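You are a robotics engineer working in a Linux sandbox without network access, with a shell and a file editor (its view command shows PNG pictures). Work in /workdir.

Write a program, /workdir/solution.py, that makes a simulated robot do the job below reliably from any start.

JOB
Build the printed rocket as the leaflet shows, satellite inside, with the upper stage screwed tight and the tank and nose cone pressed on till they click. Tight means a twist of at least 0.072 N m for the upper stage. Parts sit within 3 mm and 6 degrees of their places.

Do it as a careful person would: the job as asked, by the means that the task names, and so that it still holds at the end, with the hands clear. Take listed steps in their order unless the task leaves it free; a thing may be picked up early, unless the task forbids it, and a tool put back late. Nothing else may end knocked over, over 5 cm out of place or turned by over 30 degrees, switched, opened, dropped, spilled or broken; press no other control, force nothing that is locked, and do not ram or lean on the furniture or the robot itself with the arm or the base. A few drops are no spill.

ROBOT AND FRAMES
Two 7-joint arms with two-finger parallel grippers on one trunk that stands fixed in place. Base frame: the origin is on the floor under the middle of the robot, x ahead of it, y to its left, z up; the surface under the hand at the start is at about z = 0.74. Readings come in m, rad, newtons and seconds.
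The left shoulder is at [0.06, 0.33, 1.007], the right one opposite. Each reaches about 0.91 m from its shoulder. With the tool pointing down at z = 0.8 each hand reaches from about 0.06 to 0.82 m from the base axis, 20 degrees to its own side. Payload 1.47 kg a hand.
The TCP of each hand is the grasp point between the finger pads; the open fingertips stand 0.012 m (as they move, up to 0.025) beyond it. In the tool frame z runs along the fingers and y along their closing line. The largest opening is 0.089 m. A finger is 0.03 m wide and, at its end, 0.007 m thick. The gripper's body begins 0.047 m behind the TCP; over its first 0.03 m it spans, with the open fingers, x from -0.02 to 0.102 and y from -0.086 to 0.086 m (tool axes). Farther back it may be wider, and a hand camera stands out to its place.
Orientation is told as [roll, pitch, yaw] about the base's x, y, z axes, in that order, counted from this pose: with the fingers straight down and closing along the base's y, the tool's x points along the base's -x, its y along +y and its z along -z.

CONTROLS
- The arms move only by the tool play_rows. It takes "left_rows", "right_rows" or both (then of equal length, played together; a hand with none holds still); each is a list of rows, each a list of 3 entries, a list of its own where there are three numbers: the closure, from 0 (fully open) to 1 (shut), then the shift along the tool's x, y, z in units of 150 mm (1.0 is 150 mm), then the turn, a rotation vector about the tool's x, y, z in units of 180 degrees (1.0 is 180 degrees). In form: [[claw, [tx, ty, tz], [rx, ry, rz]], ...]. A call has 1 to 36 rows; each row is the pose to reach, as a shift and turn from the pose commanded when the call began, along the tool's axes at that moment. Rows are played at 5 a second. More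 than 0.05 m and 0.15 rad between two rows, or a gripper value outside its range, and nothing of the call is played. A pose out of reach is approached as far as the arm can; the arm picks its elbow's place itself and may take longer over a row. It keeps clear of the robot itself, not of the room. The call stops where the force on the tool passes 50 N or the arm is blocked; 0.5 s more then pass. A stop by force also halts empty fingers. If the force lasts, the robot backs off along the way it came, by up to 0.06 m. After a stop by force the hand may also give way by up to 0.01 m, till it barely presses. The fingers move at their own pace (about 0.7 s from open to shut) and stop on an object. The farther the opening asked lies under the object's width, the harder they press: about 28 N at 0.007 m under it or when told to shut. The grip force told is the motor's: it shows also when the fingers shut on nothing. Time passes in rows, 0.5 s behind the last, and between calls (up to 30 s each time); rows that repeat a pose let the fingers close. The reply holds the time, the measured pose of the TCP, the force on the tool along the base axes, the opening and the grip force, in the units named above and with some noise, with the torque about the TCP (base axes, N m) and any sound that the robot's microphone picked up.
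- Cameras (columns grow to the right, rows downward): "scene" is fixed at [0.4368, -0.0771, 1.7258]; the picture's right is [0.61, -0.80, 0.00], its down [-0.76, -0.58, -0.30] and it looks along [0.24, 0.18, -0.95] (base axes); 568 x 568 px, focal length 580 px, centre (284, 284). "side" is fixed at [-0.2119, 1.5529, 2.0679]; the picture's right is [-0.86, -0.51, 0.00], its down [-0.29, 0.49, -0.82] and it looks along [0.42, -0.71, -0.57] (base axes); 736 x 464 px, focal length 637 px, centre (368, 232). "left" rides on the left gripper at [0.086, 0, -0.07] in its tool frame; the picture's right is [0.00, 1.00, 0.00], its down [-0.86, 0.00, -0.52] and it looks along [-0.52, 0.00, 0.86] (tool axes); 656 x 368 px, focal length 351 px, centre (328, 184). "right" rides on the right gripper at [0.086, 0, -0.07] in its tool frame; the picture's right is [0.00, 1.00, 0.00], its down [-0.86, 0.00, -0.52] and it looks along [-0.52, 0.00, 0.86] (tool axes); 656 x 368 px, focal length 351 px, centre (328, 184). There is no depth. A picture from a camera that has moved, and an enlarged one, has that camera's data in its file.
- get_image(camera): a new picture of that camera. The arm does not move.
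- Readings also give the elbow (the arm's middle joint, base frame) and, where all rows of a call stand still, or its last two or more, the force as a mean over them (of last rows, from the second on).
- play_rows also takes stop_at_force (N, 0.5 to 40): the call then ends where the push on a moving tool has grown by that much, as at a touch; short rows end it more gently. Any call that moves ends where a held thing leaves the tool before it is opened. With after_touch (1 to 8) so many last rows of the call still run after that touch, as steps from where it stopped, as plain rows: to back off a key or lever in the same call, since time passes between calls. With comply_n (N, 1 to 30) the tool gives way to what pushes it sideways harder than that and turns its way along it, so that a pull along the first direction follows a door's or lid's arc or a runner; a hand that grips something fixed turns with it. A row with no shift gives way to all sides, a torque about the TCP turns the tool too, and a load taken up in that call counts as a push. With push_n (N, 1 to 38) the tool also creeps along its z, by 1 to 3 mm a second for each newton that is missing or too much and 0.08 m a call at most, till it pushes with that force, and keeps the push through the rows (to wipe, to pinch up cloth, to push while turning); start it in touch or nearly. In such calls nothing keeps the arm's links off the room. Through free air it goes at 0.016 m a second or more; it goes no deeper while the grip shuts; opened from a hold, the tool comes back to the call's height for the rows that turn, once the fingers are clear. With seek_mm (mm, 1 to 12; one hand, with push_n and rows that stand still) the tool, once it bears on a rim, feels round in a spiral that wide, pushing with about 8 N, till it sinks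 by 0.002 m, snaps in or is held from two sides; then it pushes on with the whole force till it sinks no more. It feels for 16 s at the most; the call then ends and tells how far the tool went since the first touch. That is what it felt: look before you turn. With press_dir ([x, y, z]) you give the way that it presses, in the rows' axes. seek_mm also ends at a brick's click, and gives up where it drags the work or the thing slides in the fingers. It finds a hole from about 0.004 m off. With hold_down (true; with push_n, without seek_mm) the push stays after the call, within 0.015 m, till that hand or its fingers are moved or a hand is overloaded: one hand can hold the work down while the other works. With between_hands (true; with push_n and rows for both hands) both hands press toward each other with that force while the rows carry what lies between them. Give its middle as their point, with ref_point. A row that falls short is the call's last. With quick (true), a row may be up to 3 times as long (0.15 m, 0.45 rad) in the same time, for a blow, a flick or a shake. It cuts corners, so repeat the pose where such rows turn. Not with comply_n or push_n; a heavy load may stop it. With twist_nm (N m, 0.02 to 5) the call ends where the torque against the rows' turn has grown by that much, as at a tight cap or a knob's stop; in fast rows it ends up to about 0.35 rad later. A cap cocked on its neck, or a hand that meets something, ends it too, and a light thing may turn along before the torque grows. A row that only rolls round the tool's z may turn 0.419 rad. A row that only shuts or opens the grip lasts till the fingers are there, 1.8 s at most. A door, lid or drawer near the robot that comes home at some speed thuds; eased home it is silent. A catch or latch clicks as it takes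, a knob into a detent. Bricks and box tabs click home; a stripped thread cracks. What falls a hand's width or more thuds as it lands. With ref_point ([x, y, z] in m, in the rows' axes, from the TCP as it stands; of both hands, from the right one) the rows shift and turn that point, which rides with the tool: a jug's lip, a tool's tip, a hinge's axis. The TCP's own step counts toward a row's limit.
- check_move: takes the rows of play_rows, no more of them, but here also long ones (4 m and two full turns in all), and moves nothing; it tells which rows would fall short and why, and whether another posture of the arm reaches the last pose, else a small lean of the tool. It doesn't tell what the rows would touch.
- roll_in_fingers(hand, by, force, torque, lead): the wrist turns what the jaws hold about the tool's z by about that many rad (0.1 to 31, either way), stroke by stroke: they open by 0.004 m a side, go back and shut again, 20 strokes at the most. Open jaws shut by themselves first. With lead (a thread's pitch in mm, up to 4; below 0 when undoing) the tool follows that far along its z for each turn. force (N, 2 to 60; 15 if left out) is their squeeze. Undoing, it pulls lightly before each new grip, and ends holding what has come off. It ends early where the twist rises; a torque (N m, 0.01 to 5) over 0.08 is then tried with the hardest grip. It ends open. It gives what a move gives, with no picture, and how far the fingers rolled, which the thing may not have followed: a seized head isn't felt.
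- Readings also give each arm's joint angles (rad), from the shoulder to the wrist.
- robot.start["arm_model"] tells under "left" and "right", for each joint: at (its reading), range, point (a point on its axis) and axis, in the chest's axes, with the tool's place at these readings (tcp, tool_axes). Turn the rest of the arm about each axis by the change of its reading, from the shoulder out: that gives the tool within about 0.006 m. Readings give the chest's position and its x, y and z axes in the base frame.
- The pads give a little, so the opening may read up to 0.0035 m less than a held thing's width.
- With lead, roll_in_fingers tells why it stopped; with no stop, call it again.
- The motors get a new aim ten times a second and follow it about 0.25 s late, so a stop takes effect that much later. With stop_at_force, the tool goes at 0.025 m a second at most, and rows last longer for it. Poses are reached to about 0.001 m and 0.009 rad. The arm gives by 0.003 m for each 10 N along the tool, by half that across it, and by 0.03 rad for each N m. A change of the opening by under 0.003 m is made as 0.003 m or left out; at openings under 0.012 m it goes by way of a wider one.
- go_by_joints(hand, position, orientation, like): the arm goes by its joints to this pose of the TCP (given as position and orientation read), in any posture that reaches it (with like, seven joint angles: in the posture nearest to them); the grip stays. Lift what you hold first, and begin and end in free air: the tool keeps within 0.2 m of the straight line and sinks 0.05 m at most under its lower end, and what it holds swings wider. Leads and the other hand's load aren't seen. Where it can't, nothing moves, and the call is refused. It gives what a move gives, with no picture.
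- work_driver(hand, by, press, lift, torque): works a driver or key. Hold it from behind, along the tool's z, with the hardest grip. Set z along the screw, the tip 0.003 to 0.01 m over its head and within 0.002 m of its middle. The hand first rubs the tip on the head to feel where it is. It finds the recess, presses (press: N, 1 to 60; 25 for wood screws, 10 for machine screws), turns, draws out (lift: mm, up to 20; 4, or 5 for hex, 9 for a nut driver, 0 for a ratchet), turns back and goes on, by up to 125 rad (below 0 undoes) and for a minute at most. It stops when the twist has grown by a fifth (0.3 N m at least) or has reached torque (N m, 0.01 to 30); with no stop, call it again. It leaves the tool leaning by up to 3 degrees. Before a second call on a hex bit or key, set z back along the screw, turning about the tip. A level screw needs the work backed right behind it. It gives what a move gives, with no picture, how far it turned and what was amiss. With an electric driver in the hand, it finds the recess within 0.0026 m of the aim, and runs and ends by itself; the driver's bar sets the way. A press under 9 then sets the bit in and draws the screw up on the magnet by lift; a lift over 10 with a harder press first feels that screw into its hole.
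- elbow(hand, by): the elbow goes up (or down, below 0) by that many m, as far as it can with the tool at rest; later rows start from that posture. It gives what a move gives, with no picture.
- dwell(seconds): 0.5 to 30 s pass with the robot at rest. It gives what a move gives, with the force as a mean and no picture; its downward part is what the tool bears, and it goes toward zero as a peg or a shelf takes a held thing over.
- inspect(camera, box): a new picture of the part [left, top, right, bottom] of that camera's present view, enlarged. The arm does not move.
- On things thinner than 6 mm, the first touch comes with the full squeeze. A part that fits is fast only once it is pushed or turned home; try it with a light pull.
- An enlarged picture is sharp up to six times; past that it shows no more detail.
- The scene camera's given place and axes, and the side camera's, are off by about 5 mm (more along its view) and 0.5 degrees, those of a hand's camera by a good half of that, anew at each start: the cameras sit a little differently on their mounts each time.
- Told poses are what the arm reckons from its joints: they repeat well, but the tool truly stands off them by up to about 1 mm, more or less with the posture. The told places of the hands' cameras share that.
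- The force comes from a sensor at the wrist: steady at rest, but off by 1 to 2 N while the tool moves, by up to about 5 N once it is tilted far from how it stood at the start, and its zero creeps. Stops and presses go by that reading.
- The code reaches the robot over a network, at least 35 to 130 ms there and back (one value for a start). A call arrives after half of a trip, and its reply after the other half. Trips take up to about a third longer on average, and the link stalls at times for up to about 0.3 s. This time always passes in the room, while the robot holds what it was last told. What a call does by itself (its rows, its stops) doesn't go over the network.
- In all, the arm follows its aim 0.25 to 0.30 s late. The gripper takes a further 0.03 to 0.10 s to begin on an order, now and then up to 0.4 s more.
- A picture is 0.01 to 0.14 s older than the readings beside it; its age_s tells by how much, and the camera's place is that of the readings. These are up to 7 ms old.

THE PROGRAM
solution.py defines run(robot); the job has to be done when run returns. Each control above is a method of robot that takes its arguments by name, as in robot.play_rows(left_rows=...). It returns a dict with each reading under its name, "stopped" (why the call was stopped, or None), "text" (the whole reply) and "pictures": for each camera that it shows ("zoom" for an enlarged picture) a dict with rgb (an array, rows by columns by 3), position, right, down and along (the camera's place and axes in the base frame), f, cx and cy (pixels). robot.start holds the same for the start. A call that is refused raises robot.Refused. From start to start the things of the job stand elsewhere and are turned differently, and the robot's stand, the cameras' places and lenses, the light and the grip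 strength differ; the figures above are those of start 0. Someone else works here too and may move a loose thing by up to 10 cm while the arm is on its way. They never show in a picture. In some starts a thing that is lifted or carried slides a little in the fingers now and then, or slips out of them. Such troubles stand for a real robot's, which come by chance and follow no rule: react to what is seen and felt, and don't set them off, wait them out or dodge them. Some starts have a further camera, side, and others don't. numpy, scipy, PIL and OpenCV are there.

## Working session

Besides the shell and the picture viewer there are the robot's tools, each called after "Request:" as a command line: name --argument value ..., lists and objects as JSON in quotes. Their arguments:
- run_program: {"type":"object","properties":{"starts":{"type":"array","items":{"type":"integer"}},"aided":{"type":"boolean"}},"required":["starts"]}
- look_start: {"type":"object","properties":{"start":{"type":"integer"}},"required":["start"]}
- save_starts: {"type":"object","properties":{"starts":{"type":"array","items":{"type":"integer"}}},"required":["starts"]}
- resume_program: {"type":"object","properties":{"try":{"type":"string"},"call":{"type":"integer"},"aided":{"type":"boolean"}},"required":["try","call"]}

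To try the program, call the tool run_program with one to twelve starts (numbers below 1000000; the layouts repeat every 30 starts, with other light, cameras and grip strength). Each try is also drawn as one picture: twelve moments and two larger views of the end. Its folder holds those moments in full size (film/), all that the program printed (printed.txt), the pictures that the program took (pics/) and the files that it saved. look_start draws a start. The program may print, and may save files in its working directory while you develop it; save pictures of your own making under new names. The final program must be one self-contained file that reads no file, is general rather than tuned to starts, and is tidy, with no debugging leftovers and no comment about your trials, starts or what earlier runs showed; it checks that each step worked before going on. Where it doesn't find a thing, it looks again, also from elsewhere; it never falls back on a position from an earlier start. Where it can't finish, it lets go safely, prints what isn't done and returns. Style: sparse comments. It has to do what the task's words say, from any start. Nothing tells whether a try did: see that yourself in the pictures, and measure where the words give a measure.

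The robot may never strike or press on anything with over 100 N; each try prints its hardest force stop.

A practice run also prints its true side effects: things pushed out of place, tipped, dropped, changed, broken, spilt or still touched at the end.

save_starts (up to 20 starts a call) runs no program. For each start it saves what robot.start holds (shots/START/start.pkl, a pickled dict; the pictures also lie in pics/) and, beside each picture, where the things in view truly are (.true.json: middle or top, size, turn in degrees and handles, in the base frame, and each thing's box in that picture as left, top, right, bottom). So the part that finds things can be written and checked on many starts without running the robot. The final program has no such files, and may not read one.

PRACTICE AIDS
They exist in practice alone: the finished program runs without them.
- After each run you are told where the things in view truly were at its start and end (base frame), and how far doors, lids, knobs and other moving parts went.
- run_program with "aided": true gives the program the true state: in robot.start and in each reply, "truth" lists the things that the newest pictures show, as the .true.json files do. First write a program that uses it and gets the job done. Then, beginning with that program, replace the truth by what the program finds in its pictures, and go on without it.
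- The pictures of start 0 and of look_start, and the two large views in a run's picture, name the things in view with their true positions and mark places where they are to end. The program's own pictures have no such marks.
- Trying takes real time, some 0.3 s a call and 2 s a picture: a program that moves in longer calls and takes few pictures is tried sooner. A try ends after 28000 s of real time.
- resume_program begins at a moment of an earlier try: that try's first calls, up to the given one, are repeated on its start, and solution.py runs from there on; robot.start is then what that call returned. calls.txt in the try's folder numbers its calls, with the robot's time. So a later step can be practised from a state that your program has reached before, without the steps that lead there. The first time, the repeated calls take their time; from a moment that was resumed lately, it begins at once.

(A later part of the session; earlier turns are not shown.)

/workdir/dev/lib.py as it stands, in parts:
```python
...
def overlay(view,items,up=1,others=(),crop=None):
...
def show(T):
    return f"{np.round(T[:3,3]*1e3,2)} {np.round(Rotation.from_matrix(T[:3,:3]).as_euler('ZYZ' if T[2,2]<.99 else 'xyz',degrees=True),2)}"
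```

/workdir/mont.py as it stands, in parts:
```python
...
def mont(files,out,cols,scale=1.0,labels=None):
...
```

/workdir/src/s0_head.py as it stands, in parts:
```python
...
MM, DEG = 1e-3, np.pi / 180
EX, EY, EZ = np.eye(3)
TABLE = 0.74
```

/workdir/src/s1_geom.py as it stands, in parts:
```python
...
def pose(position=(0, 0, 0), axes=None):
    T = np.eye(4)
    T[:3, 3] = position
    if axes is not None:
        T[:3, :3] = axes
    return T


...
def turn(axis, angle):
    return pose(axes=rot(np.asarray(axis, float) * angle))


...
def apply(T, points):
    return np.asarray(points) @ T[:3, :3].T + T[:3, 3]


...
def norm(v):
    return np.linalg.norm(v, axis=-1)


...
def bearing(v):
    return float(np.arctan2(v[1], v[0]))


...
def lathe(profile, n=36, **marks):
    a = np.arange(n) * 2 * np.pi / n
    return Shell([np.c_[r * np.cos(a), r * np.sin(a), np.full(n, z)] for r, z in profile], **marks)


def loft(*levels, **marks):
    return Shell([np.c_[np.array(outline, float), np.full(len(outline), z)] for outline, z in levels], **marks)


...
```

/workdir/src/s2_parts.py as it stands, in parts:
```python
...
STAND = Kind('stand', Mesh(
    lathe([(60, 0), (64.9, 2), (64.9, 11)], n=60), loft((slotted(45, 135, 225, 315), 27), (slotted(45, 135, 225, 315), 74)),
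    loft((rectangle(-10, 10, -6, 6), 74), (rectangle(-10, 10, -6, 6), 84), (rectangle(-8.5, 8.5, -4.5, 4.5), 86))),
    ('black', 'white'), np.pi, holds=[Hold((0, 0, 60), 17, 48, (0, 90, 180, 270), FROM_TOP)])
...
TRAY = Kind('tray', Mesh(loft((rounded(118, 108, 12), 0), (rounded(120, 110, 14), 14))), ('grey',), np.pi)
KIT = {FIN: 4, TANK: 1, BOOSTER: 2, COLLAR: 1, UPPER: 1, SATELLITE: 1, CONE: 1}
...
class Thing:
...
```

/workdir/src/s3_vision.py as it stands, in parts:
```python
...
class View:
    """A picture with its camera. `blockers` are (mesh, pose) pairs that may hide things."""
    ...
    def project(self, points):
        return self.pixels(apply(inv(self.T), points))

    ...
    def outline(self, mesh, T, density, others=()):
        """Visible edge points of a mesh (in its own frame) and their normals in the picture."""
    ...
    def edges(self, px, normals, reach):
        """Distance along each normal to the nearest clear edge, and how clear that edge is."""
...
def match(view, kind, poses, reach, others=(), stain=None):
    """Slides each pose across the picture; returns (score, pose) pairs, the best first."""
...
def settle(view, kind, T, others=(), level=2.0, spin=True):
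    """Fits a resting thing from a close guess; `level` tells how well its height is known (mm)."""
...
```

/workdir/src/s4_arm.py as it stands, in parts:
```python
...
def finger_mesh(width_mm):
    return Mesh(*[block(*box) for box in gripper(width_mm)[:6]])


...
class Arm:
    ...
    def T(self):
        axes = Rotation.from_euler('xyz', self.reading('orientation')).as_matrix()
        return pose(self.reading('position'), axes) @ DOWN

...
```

```bash
cd /workdir && cat src/s6_job.py dev/tail.py dev/x1.py dev/lib.py build.py
```

```text
# ---------------------------------------------------------------- the job

SEARCH_ORDER = (TANK, CONE, FIN, SATELLITE, UPPER, BOOSTER, COLLAR)


class Job:
    def __init__(self, robot):
        readings = dict(robot.start)
        self.arms = [Arm(robot, readings, name) for name in ('left', 'right')]
        self.trays, self.loose, self.stand, self.mounted = [], [], None, []
        self.back = 0.9
        self.scene_correction = np.eye(4)

    # ------------------------------------------------------------ what is where

    @property
    def rocket(self):
        return [self.stand, *[Thing(kind, self.stand.T @ seat) for kind, seat in self.mounted]] if self.stand else []

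    @property
    def area(self):
        return 0.2, self.back + 0.01, -0.55, 0.55

    def other(self, arm):
        return self.arms[arm is self.arms[0]]

    def space(self, arm=None, without=None):
        things = [t for t in self.trays + self.loose + self.rocket if t is not without]
        if arm is None or self.other(arm).parked:
            return Space(things, self.back)
        other = self.other(arm)
        return Space(things, self.back, [apply(other.T, gripper_points(round(other.width / MM)))])

    def around(self, thing):
        """The things that may hide a thing from a camera."""
        near = self.loose + self.rocket + [arm.held for arm in self.arms if arm.load]
        return [(t.mesh, t.T) for t in near if 1e-6 < norm(t.middle - thing.middle) < 0.2]

    def absorb(self, view, rough=False):
        """Brings the list of loose parts up to date with a picture."""
        counts = {kind: KIT[kind] - sum(k is kind for k, _ in self.mounted) - sum(a.load is kind for a in self.arms)
                  for kind in SEARCH_ORDER}
        found = detect(view, counts, self.area, Space(self.trays, self.back).floor, self.rocket)
        for thing in found:
            thing.rough = rough
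        old = [t for t in self.loose if all(norm(t.middle - new.middle) > 0.025 for new in found)]
        self.loose = [t for kind, count in counts.items() for t in [t for t in found + old if t.kind is kind][:count]]
        return found

    def survey(self):
        """Finds everything roughly in the scene camera, with the arms out of its way."""
        for arm in self.arms:
            self.park(arm)
        view = View(self.arms[0].call('get_image', camera='scene')['pictures']['scene'])
        view.T = self.scene_correction @ view.T
        found = detect(view, {TRAY: 2, STAND: 1}, self.area, lambda point: TABLE)
        for thing in found:
            thing.rough = True
            if thing.kind is STAND and (self.stand is None or norm(thing.middle - self.stand.middle) > 0.02):
                self.stand = thing
        self.trays = [t for t in found if t.kind is TRAY] or self.trays
        if self.trays and not self.mounted:
            self.back = max(apply(t.T, t.mesh.vertices)[:, 0].max() for t in found)
        self.absorb(view, rough=True)

    def view_from_above(self, arm, point, distance, avoid=()):
        """Brings a hand's camera over a point, from a side other than those to avoid; returns its picture."""
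        space, options = self.space(arm), []
        for yaw, pitch in product(range(0, 360, 30), (16, 0)):
            T = turn(EZ, yaw * DEG) @ DOWN @ turn(EY, pitch * DEG)
            camera = T @ arm.mount
            T[:3, 3] = point - distance * camera[:3, 2] - camera[:3, 3]
            q = next(arm.chain.postures(T), None)
            if q is not None and all(apart(T, U)[1] > 1.0 for U in avoid):
                options.append((np.abs(q - arm.joints).max() + 3 * abs(q[2]) - pitch / 16, q))
        for _, q in sorted(options, key=lambda option: option[0]):
            if space.gap(arm, q, arm.width) > 0.03:
                self.travel(arm, q)
                return arm.look()
        raise Setback('found no place to look from')

    def nearer_arm(self, point):
        return self.arms[int(point[1] < 0)]

    def examine(self, arm, point, avoid=()):
        """Measures the parts and the tray around a point with a hand's camera."""
        self.park(self.other(arm))
        tray = next((t for t in self.trays if t.rough and norm((t.middle - point)[:2]) < 0.16), None)
        view = self.view_from_above(arm, np.r_[(tray.middle if tray else point)[:2], TABLE + 0.02], 0.29, avoid)
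        if tray:
            seen = self.refind(view, tray, 0.02)
            tray.T, tray.rough = seen.T if seen else tray.T, False
        return self.absorb(view)

    def refind(self, view, thing, reach, level=2.0):
        """The thing as a picture shows it near its known pose, or None."""
        others = self.around(thing)
        for score, T in match(view, thing.kind, [thing.T], reach, others):
            seen = settle(view, thing.kind, T, others, level, spin=thing.rough)
            if seen.quality > 0.5 and score > 0.4:
                return seen
        return None

    def find(self, kind):
        """A loose part of this kind, as measured by a hand's camera."""
        def known():
            return sorted((t for t in self.loose if t.kind is kind), key=lambda t: (t.rough, t.tilt > 0.5, t.middle[0]))

        if not known():
            self.survey()
        places = [t.middle for t in known()] + [t.middle for t in self.trays]
        places += [np.array([x, y, TABLE]) for x, y in product((0.38, 0.6), (0.3, 0.1, -0.1, -0.3))]
        for place in places:
            arm, tried = self.nearer_arm(place), []
            for _ in range(2):
                if known() and not known()[0].rough:
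                    return known()[0]
                self.examine(arm, place, tried)
                tried.append(arm.T)
        raise Setback(f'found no {kind.name}')

    # ------------------------------------------------------------ moving about

    def travel(self, arm, goal, without=None):
        path = route(arm, goal, self.space(arm, without))
        if path is None:
            raise Setback('found no clear way')
        for q in path:
            if np.abs(q - arm.joints).max() < 0.3 and abs(q[2] - arm.joints[2]) < 0.1:
                reply = arm.glide(arm.chain.forward(q)[0])
            else:
                reply = arm.swing_to(q)
            self.check(arm, reply)
            if reply['stopped']:
                raise Setback(f'stopped on the way: {reply["stopped"]}')

    def check(self, arm, reply):
        """Notices a load that has left the fingers."""
        if arm.load and arm.width < arm.grip_width - min(3 * MM, 0.6 * arm.grip_width):
            kind, arm.load = arm.load, None
            raise Setback(f'the {kind.name} slipped out of the fingers')
        return reply

    def park(self, arm):
        if not arm.parked:
            side = arm.chain.side
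            self.travel(arm, next(arm.chain.postures(shift(0.33, 0.55 * side, 1.02) @ turn(EZ, -1.2 * side) @ DOWN)))
            arm.parked = True

    # ------------------------------------------------------------ taking hold

    def plan_grasp(self, arms, thing, holds, steepest=36 * DEG):
        """An arm, a grasp, and the posture from which the hand comes in."""
        for arm in arms:
            space, whole = self.space(arm, thing), self.space(arm)
            for grasp in grasps(arm, thing, holds, space, steepest)[:40]:
                T = thing.T @ grasp.G
                back = next((b for b in np.arange(0.04, 0.11, 0.01) if min(
                    *whole.hand_gaps(T @ shift(z=-b), grasp.opening),
                    Space([thing], 9).hand_gaps(T @ shift(z=-b), 0.0)[0]) > 12 * MM), None)
                q = None if back is None else arm.chain.reaches(T @ shift(z=-back), T, shift(z=0.025) @ T)
                if q is not None and whole.gap(arm, q, grasp.opening) > 8 * MM:
                    return arm, grasp, q
        raise Setback(f'found no way to take the {thing.kind.name}')

    def pick(self, thing, holds):
        """Grips a thing that rests on the table or in a tray and lifts it clear; returns the arm."""
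        arm = self.nearer_arm(thing.middle)
        arms, looked = [arm, self.other(arm)], False
        for _ in range(5):
            arm, grasp, q = self.plan_grasp(arms, thing, holds)
            distance, angle = apart(arm.chain.forward(q)[0], arm.T)
            if looked and distance < 12 * MM and angle < 12 * DEG:
                break
            arms = [arm, self.other(arm)]
            self.park(self.other(arm))
            arm.set_width(grasp.opening)
            self.travel(arm, q)
            seen = self.refind(arm.look(thing.middle, thing.mesh.radius + 12 * MM), thing, 10 * MM)
            if seen is None:
                self.lose(thing)
                raise Setback(f'the {thing.kind.name} is no longer where it was')
            thing.T, looked = seen.T, True
        else:
            raise Setback(f'the {thing.kind.name} keeps moving')
        self.grip(arm, thing, grasp)
        self.lose(thing)
        space = self.space(arm)
        lift = next((h for h in np.arange(0.02, 0.09, 0.01) if space.load_gap(thing.mesh, shift(z=h) @ thing.T) > 12 * MM), 0.09)
        self.check(arm, arm.glide(shift(z=lift) @ arm.aim, step=0.012))
        return arm

    def lose(self, thing):
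        self.loose = [t for t in self.loose if t is not thing]
        self.stand = None if thing is self.stand else self.stand

    def grip(self, arm, thing, grasp):
        """Comes in from the hovering pose, feeling for anything in the way, and shuts the fingers."""
        target = thing.T @ grasp.G
        if abs(arm.width - grasp.opening) > 2 * MM:
            arm.set_width(grasp.opening)
        hover = target @ shift(z=apply(inv(target), arm.T[:3, 3])[2])
        if apart(hover, arm.T)[0] > 2 * MM or apart(hover, arm.T)[1] > 2 * DEG:
            arm.glide(hover)
        reply = arm.glide(target @ shift(z=-6 * MM * grasp.low), step=5 * MM, stop_at_force=5)
        if grasp.low and not reply['stopped']:
            arm.glide(target @ shift(z=4 * MM), step=1 * MM, stop_at_force=3)
        if apply(inv(target), arm.T[:3, 3])[2] > -3 * MM:
            arm.set_width(0)
            if abs(arm.width - grasp.hold.width * MM) < min(4.5 * MM, 0.7 * grasp.hold.width * MM):
                off_centre = apply(inv(arm.T) @ thing.T, np.array(grasp.hold.point) * MM)[1]
                arm.load, arm.grip_width = thing.kind, arm.width
                arm.grasp = inv(thing.T) @ arm.T @ shift(y=off_centre)
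                return
            arm.set_width(grasp.opening)
        arm.glide(hover)
        thing.rough = True
        raise Setback(f'missed the {thing.kind.name}')

    def release(self, arm, back=0.05):
        arm.set_width(arm.grip_width + 12 * MM)
        arm.load = None
        arm.glide(arm.aim @ shift(z=-back))

    def measure_load(self, arm, view):
        """Finds how the load sits in the fingers."""
        held = arm.held
        others = self.around(held)
        T = fit(view, held.mesh, held.T, (3, 0.4, 3, 1, 5, 3), arm.T[:3, :3], others)
        if not held.kind.period:
            T = pose(T[:3, 3]) @ swing(held.T[:3, 2], T[:3, 2]) @ pose(axes=held.T[:3, :3])
        arm.grasp = inv(T) @ arm.T
        return agreement(view, held.mesh, T, others).mean()

    def carry(self, arm, places, height):
        """Takes the load to so high above the most convenient of several places; returns that place."""
        space, options = self.space(arm), []
        for place in places:
            T = place @ arm.grasp
            gap = min(space.hand_gaps(T, arm.grip_width + 12 * MM))
            q = arm.chain.reaches(shift(z=height) @ T, T) if gap > 0 else None
            if q is not None:
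                options.append((np.abs(q - arm.joints).max() + 3 * abs(q[2]) + 3 * ramp(abs(q[6]), 2.2, 3)
                                + 20 * MM / (gap + MM), len(options), q, place))
        if not options:
            raise Setback(f'cannot reach the place of the {arm.load.name}')
        *_, q, place = min(options)
        self.travel(arm, q)
        return place

    # ------------------------------------------------------------ the stand

    def locate_stand(self, arm=None):
        if self.stand is None:
            self.survey()
        if self.stand is None:
            raise Setback('found no stand')
        arm = arm or self.nearer_arm(self.stand.middle)
        self.park(self.other(arm))
        view = self.view_from_above(arm, self.stand.middle, 0.22)
        seen = self.refind(view, self.stand, 0.03, level=3)
        if seen is None:
            self.stand = None
            raise Setback('the stand is no longer where it was')
        moved = pose((seen.middle - self.stand.middle) * (1, 1, 0))
        if self.stand.rough and not self.mounted:
            self.scene_correction = moved @ self.scene_correction
            self.back += moved[0, 3]
            for thing in self.trays + self.loose:
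                thing.T = moved @ thing.T if thing.rough else thing.T
        self.stand = seen

    def draw_stand_near(self):
        """Sets the stand where both hands reach it from above, turned so that the wrist can face every slot."""
        self.locate_stand()
        spot = np.array([0.39, 0.0, TABLE])
        yaw = bearing(spot - self.arms[0].chain.shoulder) + np.pi / 2
        arm = self.pick(self.stand, STAND.holds)
        place = self.carry(arm, [pose(spot) @ turn(EZ, yaw + a) for a in (0, np.pi)], 0.02)
        self.check(arm, arm.glide(shift(z=-4 * MM) @ place @ arm.grasp, step=3 * MM, stop_at_force=8))
        self.stand = Thing(STAND, place)
        self.release(arm)
        return arm

    def calibrate(self, arm):
        """Finds where the hand's camera really sits, by looking at the stand from three sides."""
        self.park(self.other(arm))
        arm.correction, views, sightings = np.eye(4), [], []
        top = self.stand.T[:3, 3] + EZ * 0.135
        outward = bearing(top - arm.chain.shoulder) + np.pi
        yaws = sorted((outward + a for a in (-1.75, 0, 1.75)),
                      key=lambda a: -np.sign(arm.joints[6]) * next(arm.chain.postures(pose(top) @ turn(EZ, a) @ DOWN))[6])
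        if arm.width < 0.07:
            arm.set_width(OPEN)
        for yaw in yaws:
            self.travel(arm, next(arm.chain.postures(pose(top) @ turn(EZ, yaw) @ DOWN)))
            views.append(arm.look())
            seen = self.refind(views[-1], self.stand, 0.015, level=5)
            if seen is None:
                self.stand = None
                raise Setback('the stand is no longer where it was')
            sightings.append(seen.T)
        arm.correction, arm.calibrated = mount_error(views, sightings), True
        self.stand = Thing(STAND, views[-1].T @ arm.correction @ inv(views[-1].T) @ sightings[-1])
# ---- debug tail
import pickle, time, functools, os
from PIL import Image
np.set_printoptions(precision=2, suppress=True, linewidth=220)
_D = dict(n=0, t=0.0, v=0, view=None, job=None)
def show(T):
    return f"{np.round(T[:3,3]*1e3,1)}{np.round(Rotation.from_matrix(T[:3,:3]).as_euler('ZYZ' if abs(T[2,2])<.97 else 'xyz',degrees=True),1)}"
def log(*a): print(f"[{_D['n']} {_D['t']:.0f}s]", *a, flush=True)
def overlay(view, items, others=()):
    im = np.ascontiguousarray((255*np.clip((view.rgb-4)/255*1.2,0,1)**.7).astype('uint8'))
    for it in items:
        mesh, T = it[:2]
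        pts, n = view.outline(mesh, T, 35, others)
        if not len(pts): continue
        px = view.project(apply(T, pts)); slack = max(.7, .25*MM*view.scale(apply(T, mesh.middle)))
        off, clear = view.edges(px, n, slack)
        for p, o, c in zip(px, off, clear):
            cv2.circle(im, tuple(np.round(p*16).astype(int)), 7, (0,255,0) if abs(o)<slack and c>.2 else (255,0,255), -1, cv2.LINE_AA, 4)
        if len(it) > 2: cv2.putText(im, it[2], tuple(px.mean(0).astype(int)), 0, .4, (0,255,255))
    return im
def note(view, items, others=()):
    if not hasattr(view, 'items'): view.items = []
    view.items += items
    Image.fromarray(overlay(view, view.items, others)).save(f'o{view.id:03d}.png')
_call = Arm.call
def call(self, control, **k):
    _D['n'] += 1
    r = _call(self, control, **k)
    _D['t'] = r.get('time', _D['t'])
    extra = [l for l in r['text'].split('\n') if l.strip() and not l.startswith(('time', 'left_', 'right_', 'chest')) and 'joints allow' not in l]
    if control not in ('get_image', 'inspect'):
        o = {a: b for a, b in k.items() if 'rows' not in a and a not in ('position', 'orientation', 'like', 'hand')}
        line = f"    {_D['n']} {_D['t']:.1f} {self.name[0]} {control[:4]} {o or ''} {show(self.T @ DOWN)} w{self.width*1e3:.1f} F{self.reading('ft_force')} q{self.joints} {r['stopped'] or ''} {extra or ''}"
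        open('trace.txt', 'a').write(line + '\n')
        if extra or r['stopped']: log('   ', control, r['stopped'], str(extra)[:400])
    return r
Arm.call = call
_vinit = View.__init__
def vinit(self, picture, *a, **k):
    _vinit(self, picture, *a, **k)
    self.id = _D['n']
    j = _D['job']
    if j: pickle.dump(dict(picture=dict(picture), args=a[:1], arms=[(x.T, x.width, x.load and x.load.name, x.grasp) for x in j.arms], things=[(t.kind.name, t.T) for t in j.trays + j.loose + j.rocket]), open(f'v{self.id:03d}.pkl', 'wb'))
View.__init__ = vinit
_jinit = Job.__init__
def jinit(self, robot):
    _jinit(self, robot); _D['job'] = self
Job.__init__ = jinit
_identify, _detect = identify, detect
def identify(view, kind, *a):
    r = _identify(view, kind, *a); _D.setdefault('sc', []).append(f'{kind.name[:3]}{r[0]:.2f}'); return r
def detect(view, *a):
    t = time.process_time(); _D['sc'] = []; r = _detect(view, *a)
    log('detect', f'{time.process_time()-t:.1f}s', *_D['sc'])
    for x in r: open('trace.txt', 'a').write(f'      {x.kind.name} {x.quality:.2f} {np.round(x.middle*1e3,1)} {show(x.T)}\n')
    note(view, [(x.mesh, x.T, x.kind.name[:3]) for x in r]); return r
Job.detect = detect
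_refind = Job.refind
def refind(self, view, thing, *a, **k):
    r = _refind(self, view, thing, *a, **k)
    log('refind', thing.kind.name, r and f'{r.quality:.2f} moved {(r.middle-thing.middle)*1e3} {apart(r.T,thing.T)[1]/DEG:.1f} {show(r.T)}')
    note(view, [(thing.mesh, (r or thing).T)], self.around(thing)); return r
Job.refind = refind
_ml = Job.measure_load
def measure_load(self, arm, view, *a, **k):
    G = arm.grasp; r = _ml(self, arm, view, *a, **k); d = to_twist(inv(arm.grasp) @ G)
    log('load', arm.load.name, r, 'slid', (apply(inv(arm.grasp), arm.load.mesh.middle) - apply(inv(G), arm.load.mesh.middle))*1e3, d[3:]/DEG)
    note(view, [(arm.held.mesh, arm.held.T)], self.around(arm.held)); return r
Job.measure_load = measure_load
_me = mount_error
def mount_error(*a):
    r = _me(*a); t = to_twist(r); log('mount', t[:3]*1e3, t[3:]/DEG, *[show(v.T @ r @ inv(v.T) @ T) for v, T in zip(*a)]); return r
def run(robot):
    j = Job(robot)
    j.survey()
    arm = j.draw_stand_near()
    j.calibrate(arm); j.calibrate(j.other(arm))
    for t in list(j.trays):
        j.examine(j.nearer_arm(t.middle), t.middle)
    for t in j.trays + j.loose: log(t.kind.name, t.rough, round(t.quality, 2), np.round(t.middle * 1e3, 1), show(t.T))
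import glob,sys,os,pickle
sys.path.insert(0,'/workdir')
for _f in sorted(glob.glob('/workdir/src/s*.py')):
    if os.path.basename(_f)[1]<=os.environ.get('UPTO','9'): exec(compile(open(_f).read(),_f,'exec'))
from mont import mont
from PIL import Image
np.set_printoptions(precision=3,suppress=True,linewidth=200)
def overlay(view,items,up=1,others=(),crop=None):
    im=np.ascontiguousarray((255*np.clip((view.rgb-4)/255*1.2,0,1)**.7).astype('uint8'))
    im=cv2.resize(im,None,fx=up,fy=up,interpolation=cv2.INTER_CUBIC)
    for it in items:
        mesh,T=it[:2]
        pts,n=view.outline(mesh,T,45,others)
        if not len(pts): continue
        px=view.project(apply(T,pts)); slack=max(.7,.25*MM*view.scale(apply(T,mesh.middle)))
        off,clear=view.edges(px,n,slack)
        for p,o,c in zip(px,off,clear):
            cv2.circle(im,tuple(np.round(((p+.5)*up-.5)*16).astype(int)),9,(0,255,0) if abs(o)<slack and c>.2 else (255,0,255),-1,cv2.LINE_AA,4)
        if len(it)>2: cv2.putText(im,it[2],tuple((px.mean(0)*up).astype(int)),0,.4,(0,255,255))
    return Image.fromarray(im)
def rectify(v,T,ax,a,b,res=.1):
    A,B=np.meshgrid(np.arange(*a,res),np.arange(*b,res)); P=np.zeros(A.shape+(3,)); P[...,ax[0]]=A*MM; P[...,ax[1]]=B*MM
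    im=cv2.remap(v.rgb,v.project(apply(T,P)).astype(np.float32),None,cv2.INTER_CUBIC); im=np.ascontiguousarray((255*np.clip(im/255.,0,1)**.6).astype('uint8'))
    for x in range(int(a[0]),int(a[1]),5):
        u=int((x-a[0])/res); cv2.line(im,(u,0),(u,1000),(0,120,255),1); cv2.putText(im,str(x),(u,12),0,.35,(255,255,255))
    for x in range(int(b[0]),int(b[1]),5):
        u=int((x-b[0])/res); cv2.line(im,(0,u),(1000,u),(0,120,255),1); cv2.putText(im,str(x),(0,u),0,.35,(255,255,255))
    return Image.fromarray(im)
def show(T):
    return f"{np.round(T[:3,3]*1e3,2)} {np.round(Rotation.from_matrix(T[:3,:3]).as_euler('ZYZ' if T[2,2]<.99 else 'xyz',degrees=True),2)}"
import glob,sys
parts=[open(f).read().strip('\n') for f in sorted(glob.glob('/workdir/src/s*.py'))]
for t in sys.argv[1:]: parts.append(open(f'/workdir/dev/{t}.py').read())
open('/workdir/solution.py','w').write('\n\n\n'.join(parts)+'\n')
```

```bash
cd /workdir && ls runs runs/010_start0 runs/010_start0/* | head -100; cat runs/010_start0/printed.txt; cat mont.py; cat dev/t_det.py dev/t_plan.py
```

```text
runs/010_start0/calls.txt
runs/010_start0/film.png
runs/010_start0/o003.png
runs/010_start0/o005.png
runs/010_start0/o008.png
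runs/010_start0/o019.png
runs/010_start0/o021.png
runs/010_start0/o023.png
runs/010_start0/o026.png
runs/010_start0/printed.txt
runs/010_start0/solution.py
runs/010_start0/trace.txt
runs/010_start0/v003.pkl
runs/010_start0/v005.pkl
runs/010_start0/v008.pkl
runs/010_start0/v019.pkl
runs/010_start0/v021.pkl
runs/010_start0/v023.pkl
runs/010_start0/v026.pkl

runs:
003_start0
004_start0
005_start0
006_start0
007_start1
008_start1
009_start1
010_start0
010_start1
010_start23

runs/010_start0:
calls.txt
film
film.png
o003.png
o005.png
o008.png
o019.png
o021.png
o023.png
o026.png
pics
printed.txt
solution.py
trace.txt
v003.pkl
v005.pkl
v008.pkl
v019.pkl
v021.pkl
v023.pkl
v026.pkl

runs/010_start0/film:
00_0s.png
01_5s.png
02_10s.png
03_10s.png
04_24s.png
05_31s.png
06_37s.png
07_42s.png
08_48s.png
09_48s.png
10_56s.png
11_58s.png

runs/010_start0/pics:
000_left.json
000_left.png
000_right.json
000_right.png
000_scene.json
000_scene.png
000_side.json
000_side.png
004_scene.json
004_scene.png
007_left.json
007_left.png
010_zoom.json
010_zoom.png
024_left.json
024_left.png
027_left.json
027_left.png
029_left.json
029_left.png
033_right.json
033_right.png
[3 10s] detect 1.2s tra0.97 tra0.90 sta0.00 sta0.00 sta0.00 sta0.00 sta0.87
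[3 10s] detect 9.4s tan0.88 nos0.93 fin0.72 fin0.72 fin0.76 fin0.76 sat0.88 upp0.42 upp0.42 upp0.43 upp0.22 upp0.00 upp0.00 boo0.58 boo0.00 boo0.00 boo0.00 boo0.00 boo0.56 boo0.00 col1.08
[5 24s] refind stand 0.88 moved [ 5.76 -7.32  1.66] 0.8 [600.7  62.6 739.9][-0.3  0.1 34.1]
[8 27s] refind stand 0.51 moved [0.75 2.49 0.48] 1.4 [602.5  65.5 740.4][-0.7 -1.3 34.4]
[14 39s]     play_rows stopped in row 9 (left hand): the force on the tool changed by as much as was asked; the commanded pose now lies on the row's line, as far along as the tool got ["stopped in row 9 (left hand): the force on the tool changed by as much as was asked; the commanded pose now lies on the row's line, as far along as the tool got"]
[19 44s] refind stand 0.81 moved [-1.25 -1.01 -1.18] 0.4 [388.9  -1.1 738.8][-0.3 -0.1 44.8]
[21 48s] refind stand 0.52 moved [-0.02 -6.56  0.44] 1.5 [390.6  -7.4 740.4][-1.4  0.2 44.6]
[23 51s] refind stand 0.84 moved [-5.42 -4.86 -0.67] 0.4 [384.5  -4.7 739.3][ 0.3 -0.1 44.8]
[23 51s] mount [0.26 1.91 1.24] [-0.36 -0.13 -0.1 ] [386.7  -3.9 739.3][-0.2  0.3 44.8] [388.3  -4.7 740.9][-1.   0.  44.7] [387.6  -2.9 739.8][ 0.  -0.5 44.8]
[26 58s] refind stand None
Traceback (most recent call last):
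  File "solution.py", line 1226, in run
    j.calibrate(arm); j.calibrate(j.other(arm))
                      ~~~~~~~~~~~^^^^^^^^^^^^^^
  File "solution.py", line 1141, in calibrate
    raise Setback('the stand is no longer where it was')
<run_path>.Setback: the stand is no longer where it was
import sys
from PIL import Image, ImageDraw
def mont(files,out,cols,scale=1.0,labels=None):
    ims=[Image.open(f).convert('RGB') if isinstance(f,str) else f for f in files]
    w=int(max(i.width for i in ims)*scale);h=int(max(i.height for i in ims)*scale)
    rows=(len(ims)+cols-1)//cols
    M=Image.new('RGB',(w*cols,h*rows))
    for k,i in enumerate(ims):
        j=i.resize((int(i.width*scale),int(i.height*scale)),Image.LANCZOS)
        ImageDraw.Draw(j).text((3,3),labels[k] if labels else (files[k][-34:] if isinstance(files[k],str) else str(k)),fill=(255,255,0))
        M.paste(j,((k%cols)*w,(k//cols)*h))
    M.save(out)
if __name__=='__main__':
    mont(sys.argv[4:],sys.argv[1],int(sys.argv[2]),float(sys.argv[3]))
from lib import *
import time,os
os.chdir('/workdir')
from ls_true import things
NAME={STAND:'rocket stand',FIN:'rocket fin',BOOSTER:'rocket booster',TANK:'fuel tank',COLLAR:'rocket collar',UPPER:'upper stage',SATELLITE:'model satellite',CONE:'nose cone',TRAY:'tray'}
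out=[]
for s in map(int,sys.argv[1:]):
    d=pickle.load(open(f'shots/{s}/start.pkl','rb')); v=View(d['pictures']['scene']); tr=things(s)
    t=time.time()
    F=detect(v,[TRAY,STAND],lambda p:TABLE,lambda p:.3<p[0]<.8 and abs(p[1])<.5)
    F+=detect(v,list(KIT),lambda p:TABLE+.004,lambda p:.3<p[0]<.8 and abs(p[1])<.5)
    print('start',s,round(time.time()-t,1),'grain',v.grain)
    for k in NAME:
        row=[]
        for f in F:
            if f.kind is k:
                e=min([norm(f.middle[:2]-np.array(x['centre'][:2])) for x in tr if NAME[k] in x['name']]+[9])
                row.append(('*' if e<.02 else ' ')+f'{f.score:.2f}/{f.quality:.2f}'+(f'({e*1e3:.0f},{f.tilt/DEG:.0f})' if e<.02 else ''))
        print('  ',k.name,*row)
    out.append(overlay(v,[(f.mesh,f.T,f.kind.name[:3]) for f in F if f.quality>.4 and f.score>.4],up=1.6))
mont(out,'v/a.png',2)
from lib import *
import time,os
os.chdir('/workdir')
from ls_true import things
NAME={'rocket stand':STAND,'rocket fin':FIN,'rocket booster':BOOSTER,'fuel tank':TANK,'rocket collar':COLLAR,'upper stage':UPPER,'model satellite':SATELLITE,'nose cone':CONE,'fin tray':TRAY,'rocket section tray':TRAY}
class R: pass
def world(s):
    out=[]
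    for t in things(s):
        k=NAME.get(t['name'])
        if not k: continue
        yaw=t['yaw']*DEG+(np.pi/2 if k is TRAY else 0)
        T=pose(t['centre'])@turn(EZ,yaw)@turn(EY,t['tilt']*DEG)@pose(-k.mesh.middle)
        out.append(Thing(k,T))
    return out
if __name__=='__main__':
  for s in map(int,sys.argv[1:]):
    d=pickle.load(open(f'shots/{s}/start.pkl','rb')); r=R(); r.start=d
    A={h:Arm(r,d,h) for h in('left','right')}
    W=world(s); back=max([t.middle[0]+.12 for t in W if t.kind is TRAY]+[t.middle[0]+.03 for t in W if t.kind is BOOSTER]+[t.middle[0]+.065 for t in W if t.kind is STAND]+[t.middle[0]+.2 for t in W if t.kind is SATELLITE])
    row=[]; t0=time.time()
    for k in [STAND,*KIT]:
        for th in sorted([t for t in W if t.kind is k],key=lambda t:t.middle[0]):
            W.remove(th); sp=Space(W,back); arm=A['left' if th.middle[1]>0 else 'right']
            gs=grasps(arm,th,k.holds if th.tilt<.5 else k.passes,sp)
            for i,g in enumerate(gs):
                T=th.T@g.G; q=arm.chain.reaches(T@shift(z=-.06),T,shift(z=.03)@T)
                if q is not None: break
            else: row.append(f'{k.name}:NONE({len(gs)})'); continue
            row.append(f'{k.name[:3]}{"L" if th.tilt>.5 else ""}:{angle_between(T[:3,2],-EZ)/DEG:.0f}/{sp.hand_gaps(T,g.opening)[0]*1e3:.0f}/{q[2]:.1f}')
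    print(s,*row,round(time.time()-t0,1))
```

View /workdir/start0/pics/000_scene.png

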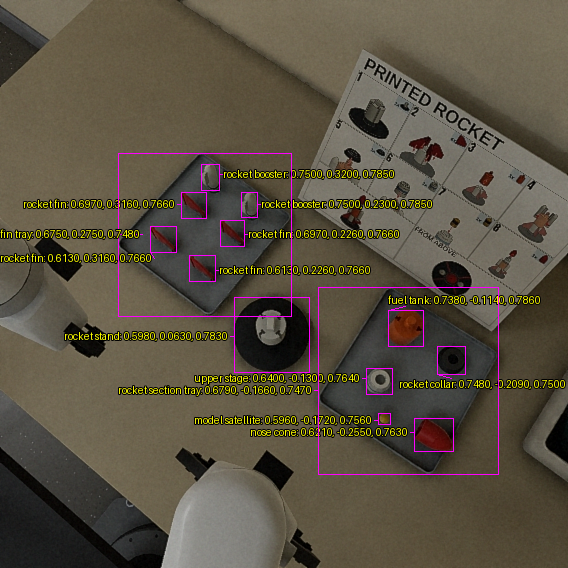

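```bash
cd /workdir && python3 mont.py v/a.png 2 1.2 runs/010_start0/o005.png runs/010_start0/o008.png runs/010_start0/o019.png runs/010_start0/o021.png runs/010_start0/o023.png runs/010_start0/o026.png
```

```text
(no output)
```

View /workdir/v/a.png

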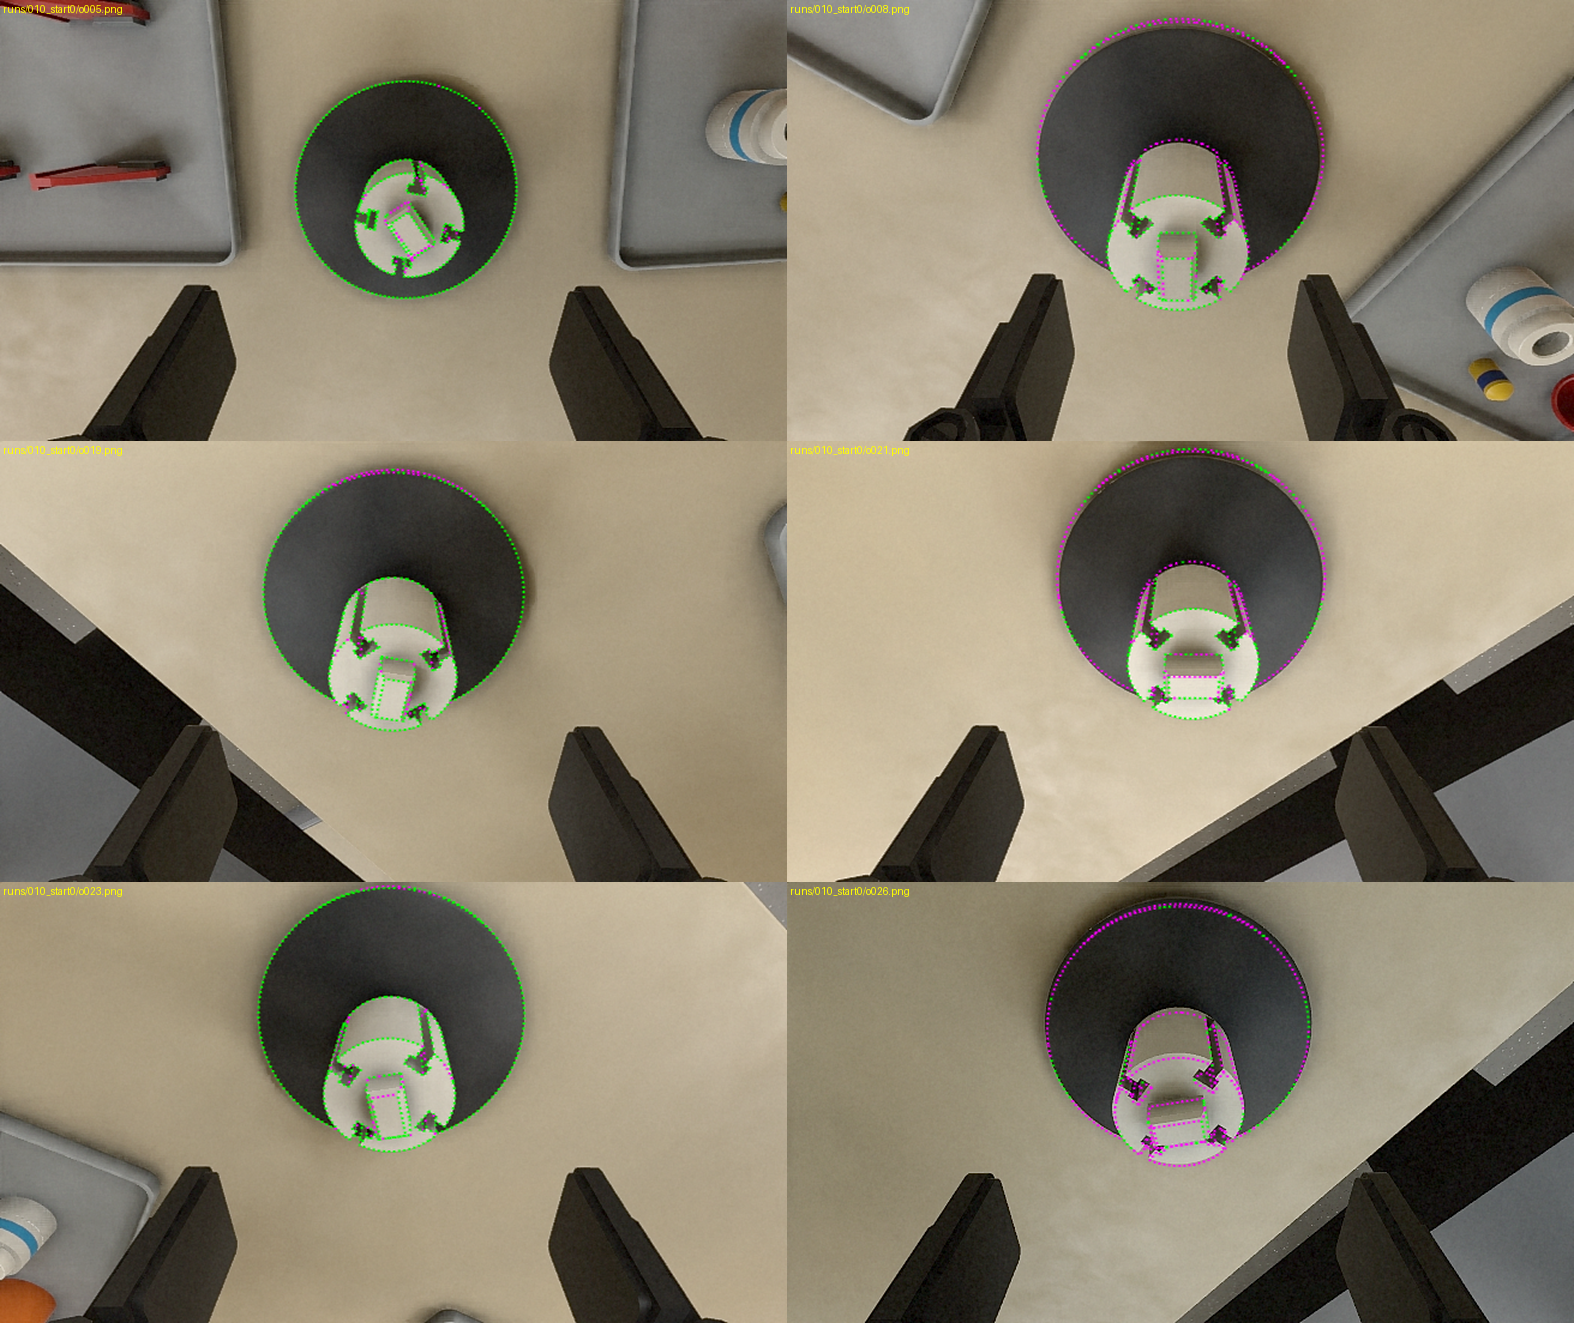

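```bash
cd /workdir
cat runs/010_start1/printed.txt runs/010_start23/printed.txt | cut -c1-200 | grep -v "^  File\|^    " ; cat >> dev/lib.py <<'E'
KINDS={k.name:k for k in [STAND,TRAY,*KIT]} if 'KIT' in globals() else {}
def load(run,n):
    import glob as _g
    d=pickle.load(open(_g.glob(f'/workdir/runs/{run}/v{n:03d}.pkl')[0],'rb'))
    v=View(d['picture'],*d['args'])
    arm=min(d['arms'],key=lambda a:norm(a[0][:3,3]-v.T[:3,3]))
    if norm(arm[0][:3,3]-v.T[:3,3])<.2: v.blockers=[(finger_mesh(round(arm[1]/MM)),arm[0])]
    v.arm=arm; v.things=[Thing(KINDS[k],T) for k,T in d['things']]
    return v
E
cd dev && python3 -c "
from lib import *
ims=[]
for r,n in [('010_start0',8),('010_start0',26),('010_start0',21)]:
    v=load(r,n); im=Image.fromarray((255*np.clip((v.rgb-4)/255,0,1)**.6).astype('uint8')); ims.append(im.crop((200,0,460,270)).resize((780,810),Image.BICUBIC))
mont(ims[:2],'../v/a.png',2)
"
```

```text
[3 10s] detect 0.9s tra0.93 tra0.96 sta0.00 sta0.00 sta0.00 sta0.00 sta0.00 sta0.00
[3 10s] detect 11.4s tan0.91 nos1.02 fin0.73 fin0.73 fin0.75 fin0.82 sat0.87 upp0.00 upp0.47 upp0.44 upp0.52 upp0.00 upp0.00 boo0.00 boo0.00 boo0.00 boo0.00 boo0.00 boo0.00 boo0.00 col0.94
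[4 10s] detect 0.9s tra0.98 tra0.97 sta0.00 sta0.90
[4 10s] detect 8.8s tan0.99 nos1.02 fin0.72 fin0.71 fin0.75 fin0.83 sat0.86 upp0.00 upp0.46 upp0.00 upp0.00 upp0.00 upp0.00 boo0.00 boo0.00 boo0.00 boo0.00 boo0.00 boo0.00 boo0.00 col0.94
[6 36s] refind stand 0.87 moved [  8.61 -18.98   1.73] 1.0 [ 657.3 -100.9  745.1][-0.4  0.3 48.2]
[9 39s] refind stand 0.57 moved [-0.94 -1.96 -0.37] 0.5 [ 656.5 -103.2  744.7][-0.9  0.5 48.3]
[16 53s]     play_rows stopped in row 8 (right hand): the force on the tool changed by as much as was asked; the commanded pose now lies on the row's line, as far along as the tool got ["stopped in ro
[21 58s] refind stand None
Traceback (most recent call last):
<run_path>.Setback: the stand is no longer where it was
[3 4s] detect 0.9s tra0.93 tra0.88 sta0.92
[3 4s] detect 10.4s tan0.99 nos0.98 fin0.72 fin0.72 fin0.71 fin0.71 sat0.87 upp0.52 upp0.53 upp0.88 boo0.49 boo0.00 boo0.00 boo0.47 boo0.00 boo0.00 boo0.00 col1.15
[5 18s] refind stand 0.84 moved [-8.1   4.23 -4.69] 0.6 [636.3  56.  734.2][ -0.1  -0.1 -14.6]
[8 22s] refind stand 0.87 moved [-1.08  1.55  0.62] 0.2 [635.1  57.6 734.8][ -0.1  -0.  -14.4]
[13 33s]     play_rows stopped in row 9 (left hand): the force on the tool changed by as much as was asked; the commanded pose now lies on the row's line, as far along as the tool got ["stopped in row
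[18 38s] refind stand 0.56 moved [ 1.1   1.35 -2.78] 1.8 [391.9   2.3 737.2][ 0.1 -1.6 44.3]
[20 41s] refind stand None
Traceback (most recent call last):
<run_path>.Setback: the stand is no longer where it was
```

View /workdir/v/a.png

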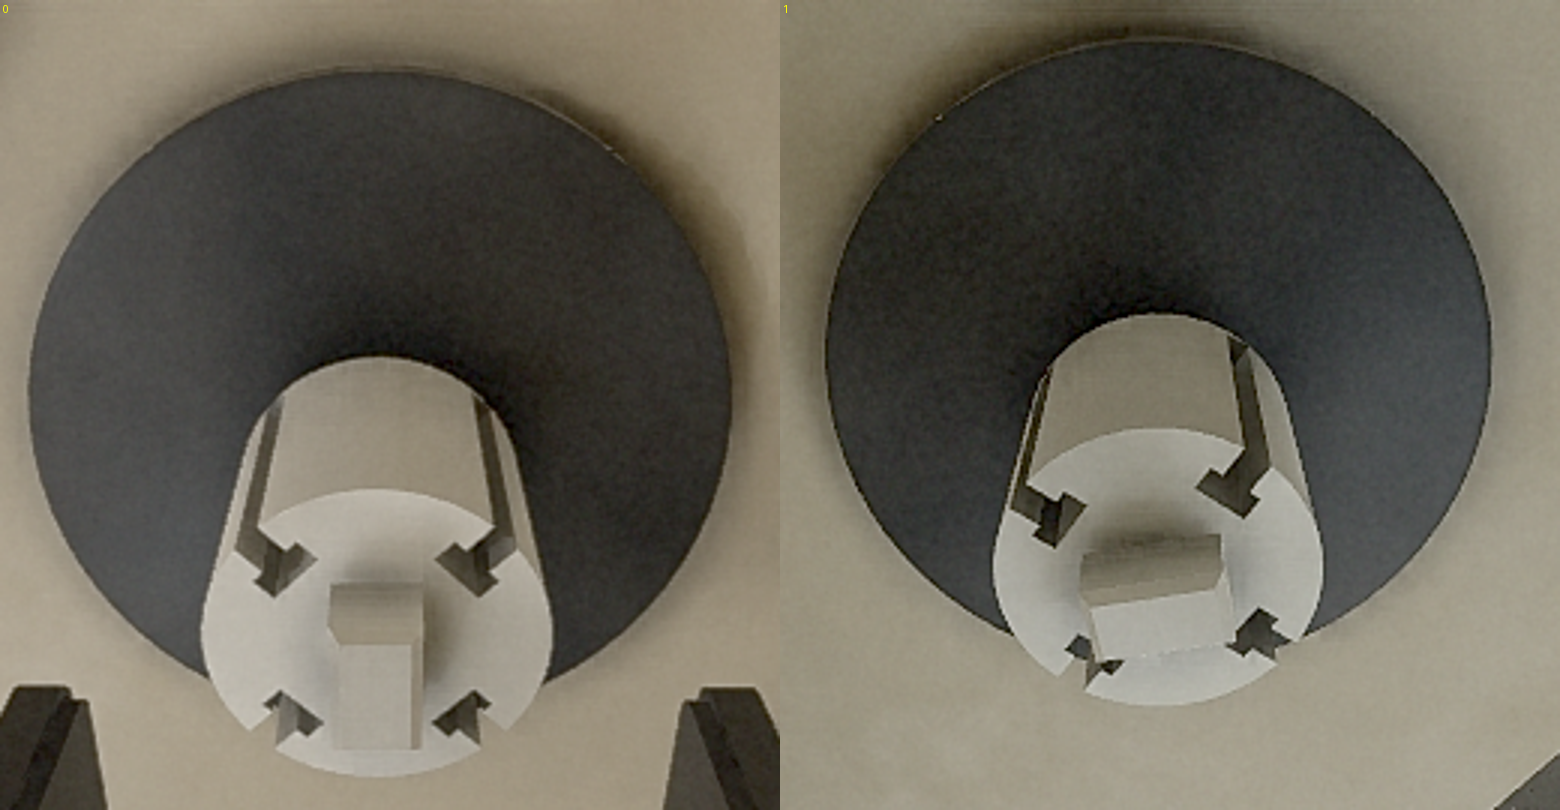

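```bash
cd /workdir && python3 - <<'E'
import re
p='src/s2_parts.py'; s=open(p).read()
s=s.replace("lathe([(60, 0), (64.9, 2), (64.9, 11)], n=60), loft(","lathe([(64.9, 0), (64.9, 11)], n=72, seams=(0,)), loft(")
open(p,'w').write(s)
E
cat > dev/t_st.py <<'E'
from lib import *
import time
ims=[]
rng=np.random.default_rng(0)
for r in ['010_start0','010_start1','010_start23']:
  for f in sorted(glob.glob(f'/workdir/runs/{r}/v*.pkl')):
    v=load(r,int(f[-7:-4]))
    if not v.blockers: continue
    st=[t for t in v.things if t.kind is STAND][0]
    row=[]
    t=time.time()
    for dz in (-6,-3,0,3,6):
        T0=pose(np.r_[st.T[:2,3],TABLE+dz*MM])@turn(EZ,bearing(st.T[:3,0]))
        sc,T=match(v,STAND,[T0],.03)[0]
        th=settle(v,STAND,T,level=5,spin=False); row.append(th)
    b=max(row,key=lambda t:t.quality)
    print(r,f[-7:-4],[f'{t.quality:.2f}' for t in row],show(b.T),f'{time.time()-t:.1f}')
    ims.append(overlay(v,[(b.mesh,b.T)],up=2).crop((400,0,920,640)))
mont(ims[:8],'../v/a.png',4,.8)
E
cd dev && python3 t_st.py
```

```text
010_start0 005 ['0.87', '0.87', '0.87', '0.87', '0.87'] [600.7   62.65 739.87] [-0.29  0.09 34.16] 0.5
010_start0 008 ['0.86', '0.38', '0.53', '0.53', '0.53'] [599.92  64.38 738.82] [-0.32 -0.03 34.35] 0.6
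010_start0 019 ['0.85', '0.86', '0.86', '0.86', '0.57'] [389.06  -0.94 738.91] [-0.25 -0.2  44.73] 0.6
010_start0 021 ['0.87', '0.87', '0.53', '0.86', '0.53'] [388.57  -5.46 739.  ] [ 0.06  0.21 44.71] 0.5
010_start0 023 ['0.86', '0.86', '0.86', '0.86', '0.86'] [384.41  -4.71 739.36] [ 0.29 -0.06 44.79] 0.4
010_start0 026 ['0.32', '0.34', '0.33', '0.38', '0.54'] [391.58  -8.04 744.14] [-1.71 -0.08 45.19] 0.4
010_start1 006 ['0.87', '0.87', '0.87', '0.87', '0.87'] [ 657.3  -100.94  745.01] [-0.4   0.26 48.19] 0.5
010_start1 009 ['0.22', '0.87', '0.87', '0.87', '0.77'] [ 655.15 -102.01  743.65] [ 0.02  0.46 48.36] 0.5
010_start1 021 ['0.29', '0.30', '0.33', '0.35', '0.51'] [388.04  -3.46 745.62] [-1.56  0.51 45.4 ] 0.4
010_start23 005 ['0.84', '0.84', '0.84', '0.84', '0.52'] [636.29  56.02 734.13] [ -0.08  -0.12 -14.65] 0.3
010_start23 008 ['0.88', '0.88', '0.51', '0.51', '0.33'] [635.15  57.56 734.77] [ -0.11  -0.03 -14.44] 0.4
010_start23 018 ['0.87', '0.87', '0.87', '0.87', '0.56'] [390.12   0.05 735.6 ] [-0.   -0.23 44.59] 0.4
010_start23 020 ['0.88', '0.88', '0.88', '0.51', '0.51'] [391.25   5.19 735.23] [-0.08  0.16 44.61] 0.4
```

```bash
cd /workdir/dev && cat > t1.py <<'E'
from lib import *
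v=load('010_start0',26); st=[t for t in v.things if t.kind is STAND][0]
print(v.grain)
T0=pose(np.r_[st.T[:2,3],TABLE])@turn(EZ,bearing(st.T[:3,0]))
sc,T=match(v,STAND,[T0],.03)[0]; print(sc,show(T))
pts,n=v.outline(STAND.mesh,T,50); px=v.project(apply(T,pts)); off,cl=v.edges(px,n,7.)
im=np.array(overlay(v,[],up=3))
for p,o,c,nn in zip(px,off,cl,n):
    cv2.line(im,tuple(np.round((p+.5)*3-.5).astype(int)),tuple(np.round((p+o*nn+.5)*3-.5).astype(int)),(int(255*(1-c)),int(255*c),0),1)
Image.fromarray(im).crop((600,0,1400,800)).save('../v/a.png')
th=settle(v,STAND,T,level=5,spin=False); print(show(th.T))
E
python3 t1.py
```

```text
0.04969882
0.5568968057632446 [394.15  -8.13 740.  ] [ 0.    0.   44.79]
[391.39  -6.98 742.  ] [ 2.11 -0.2  43.95]
```

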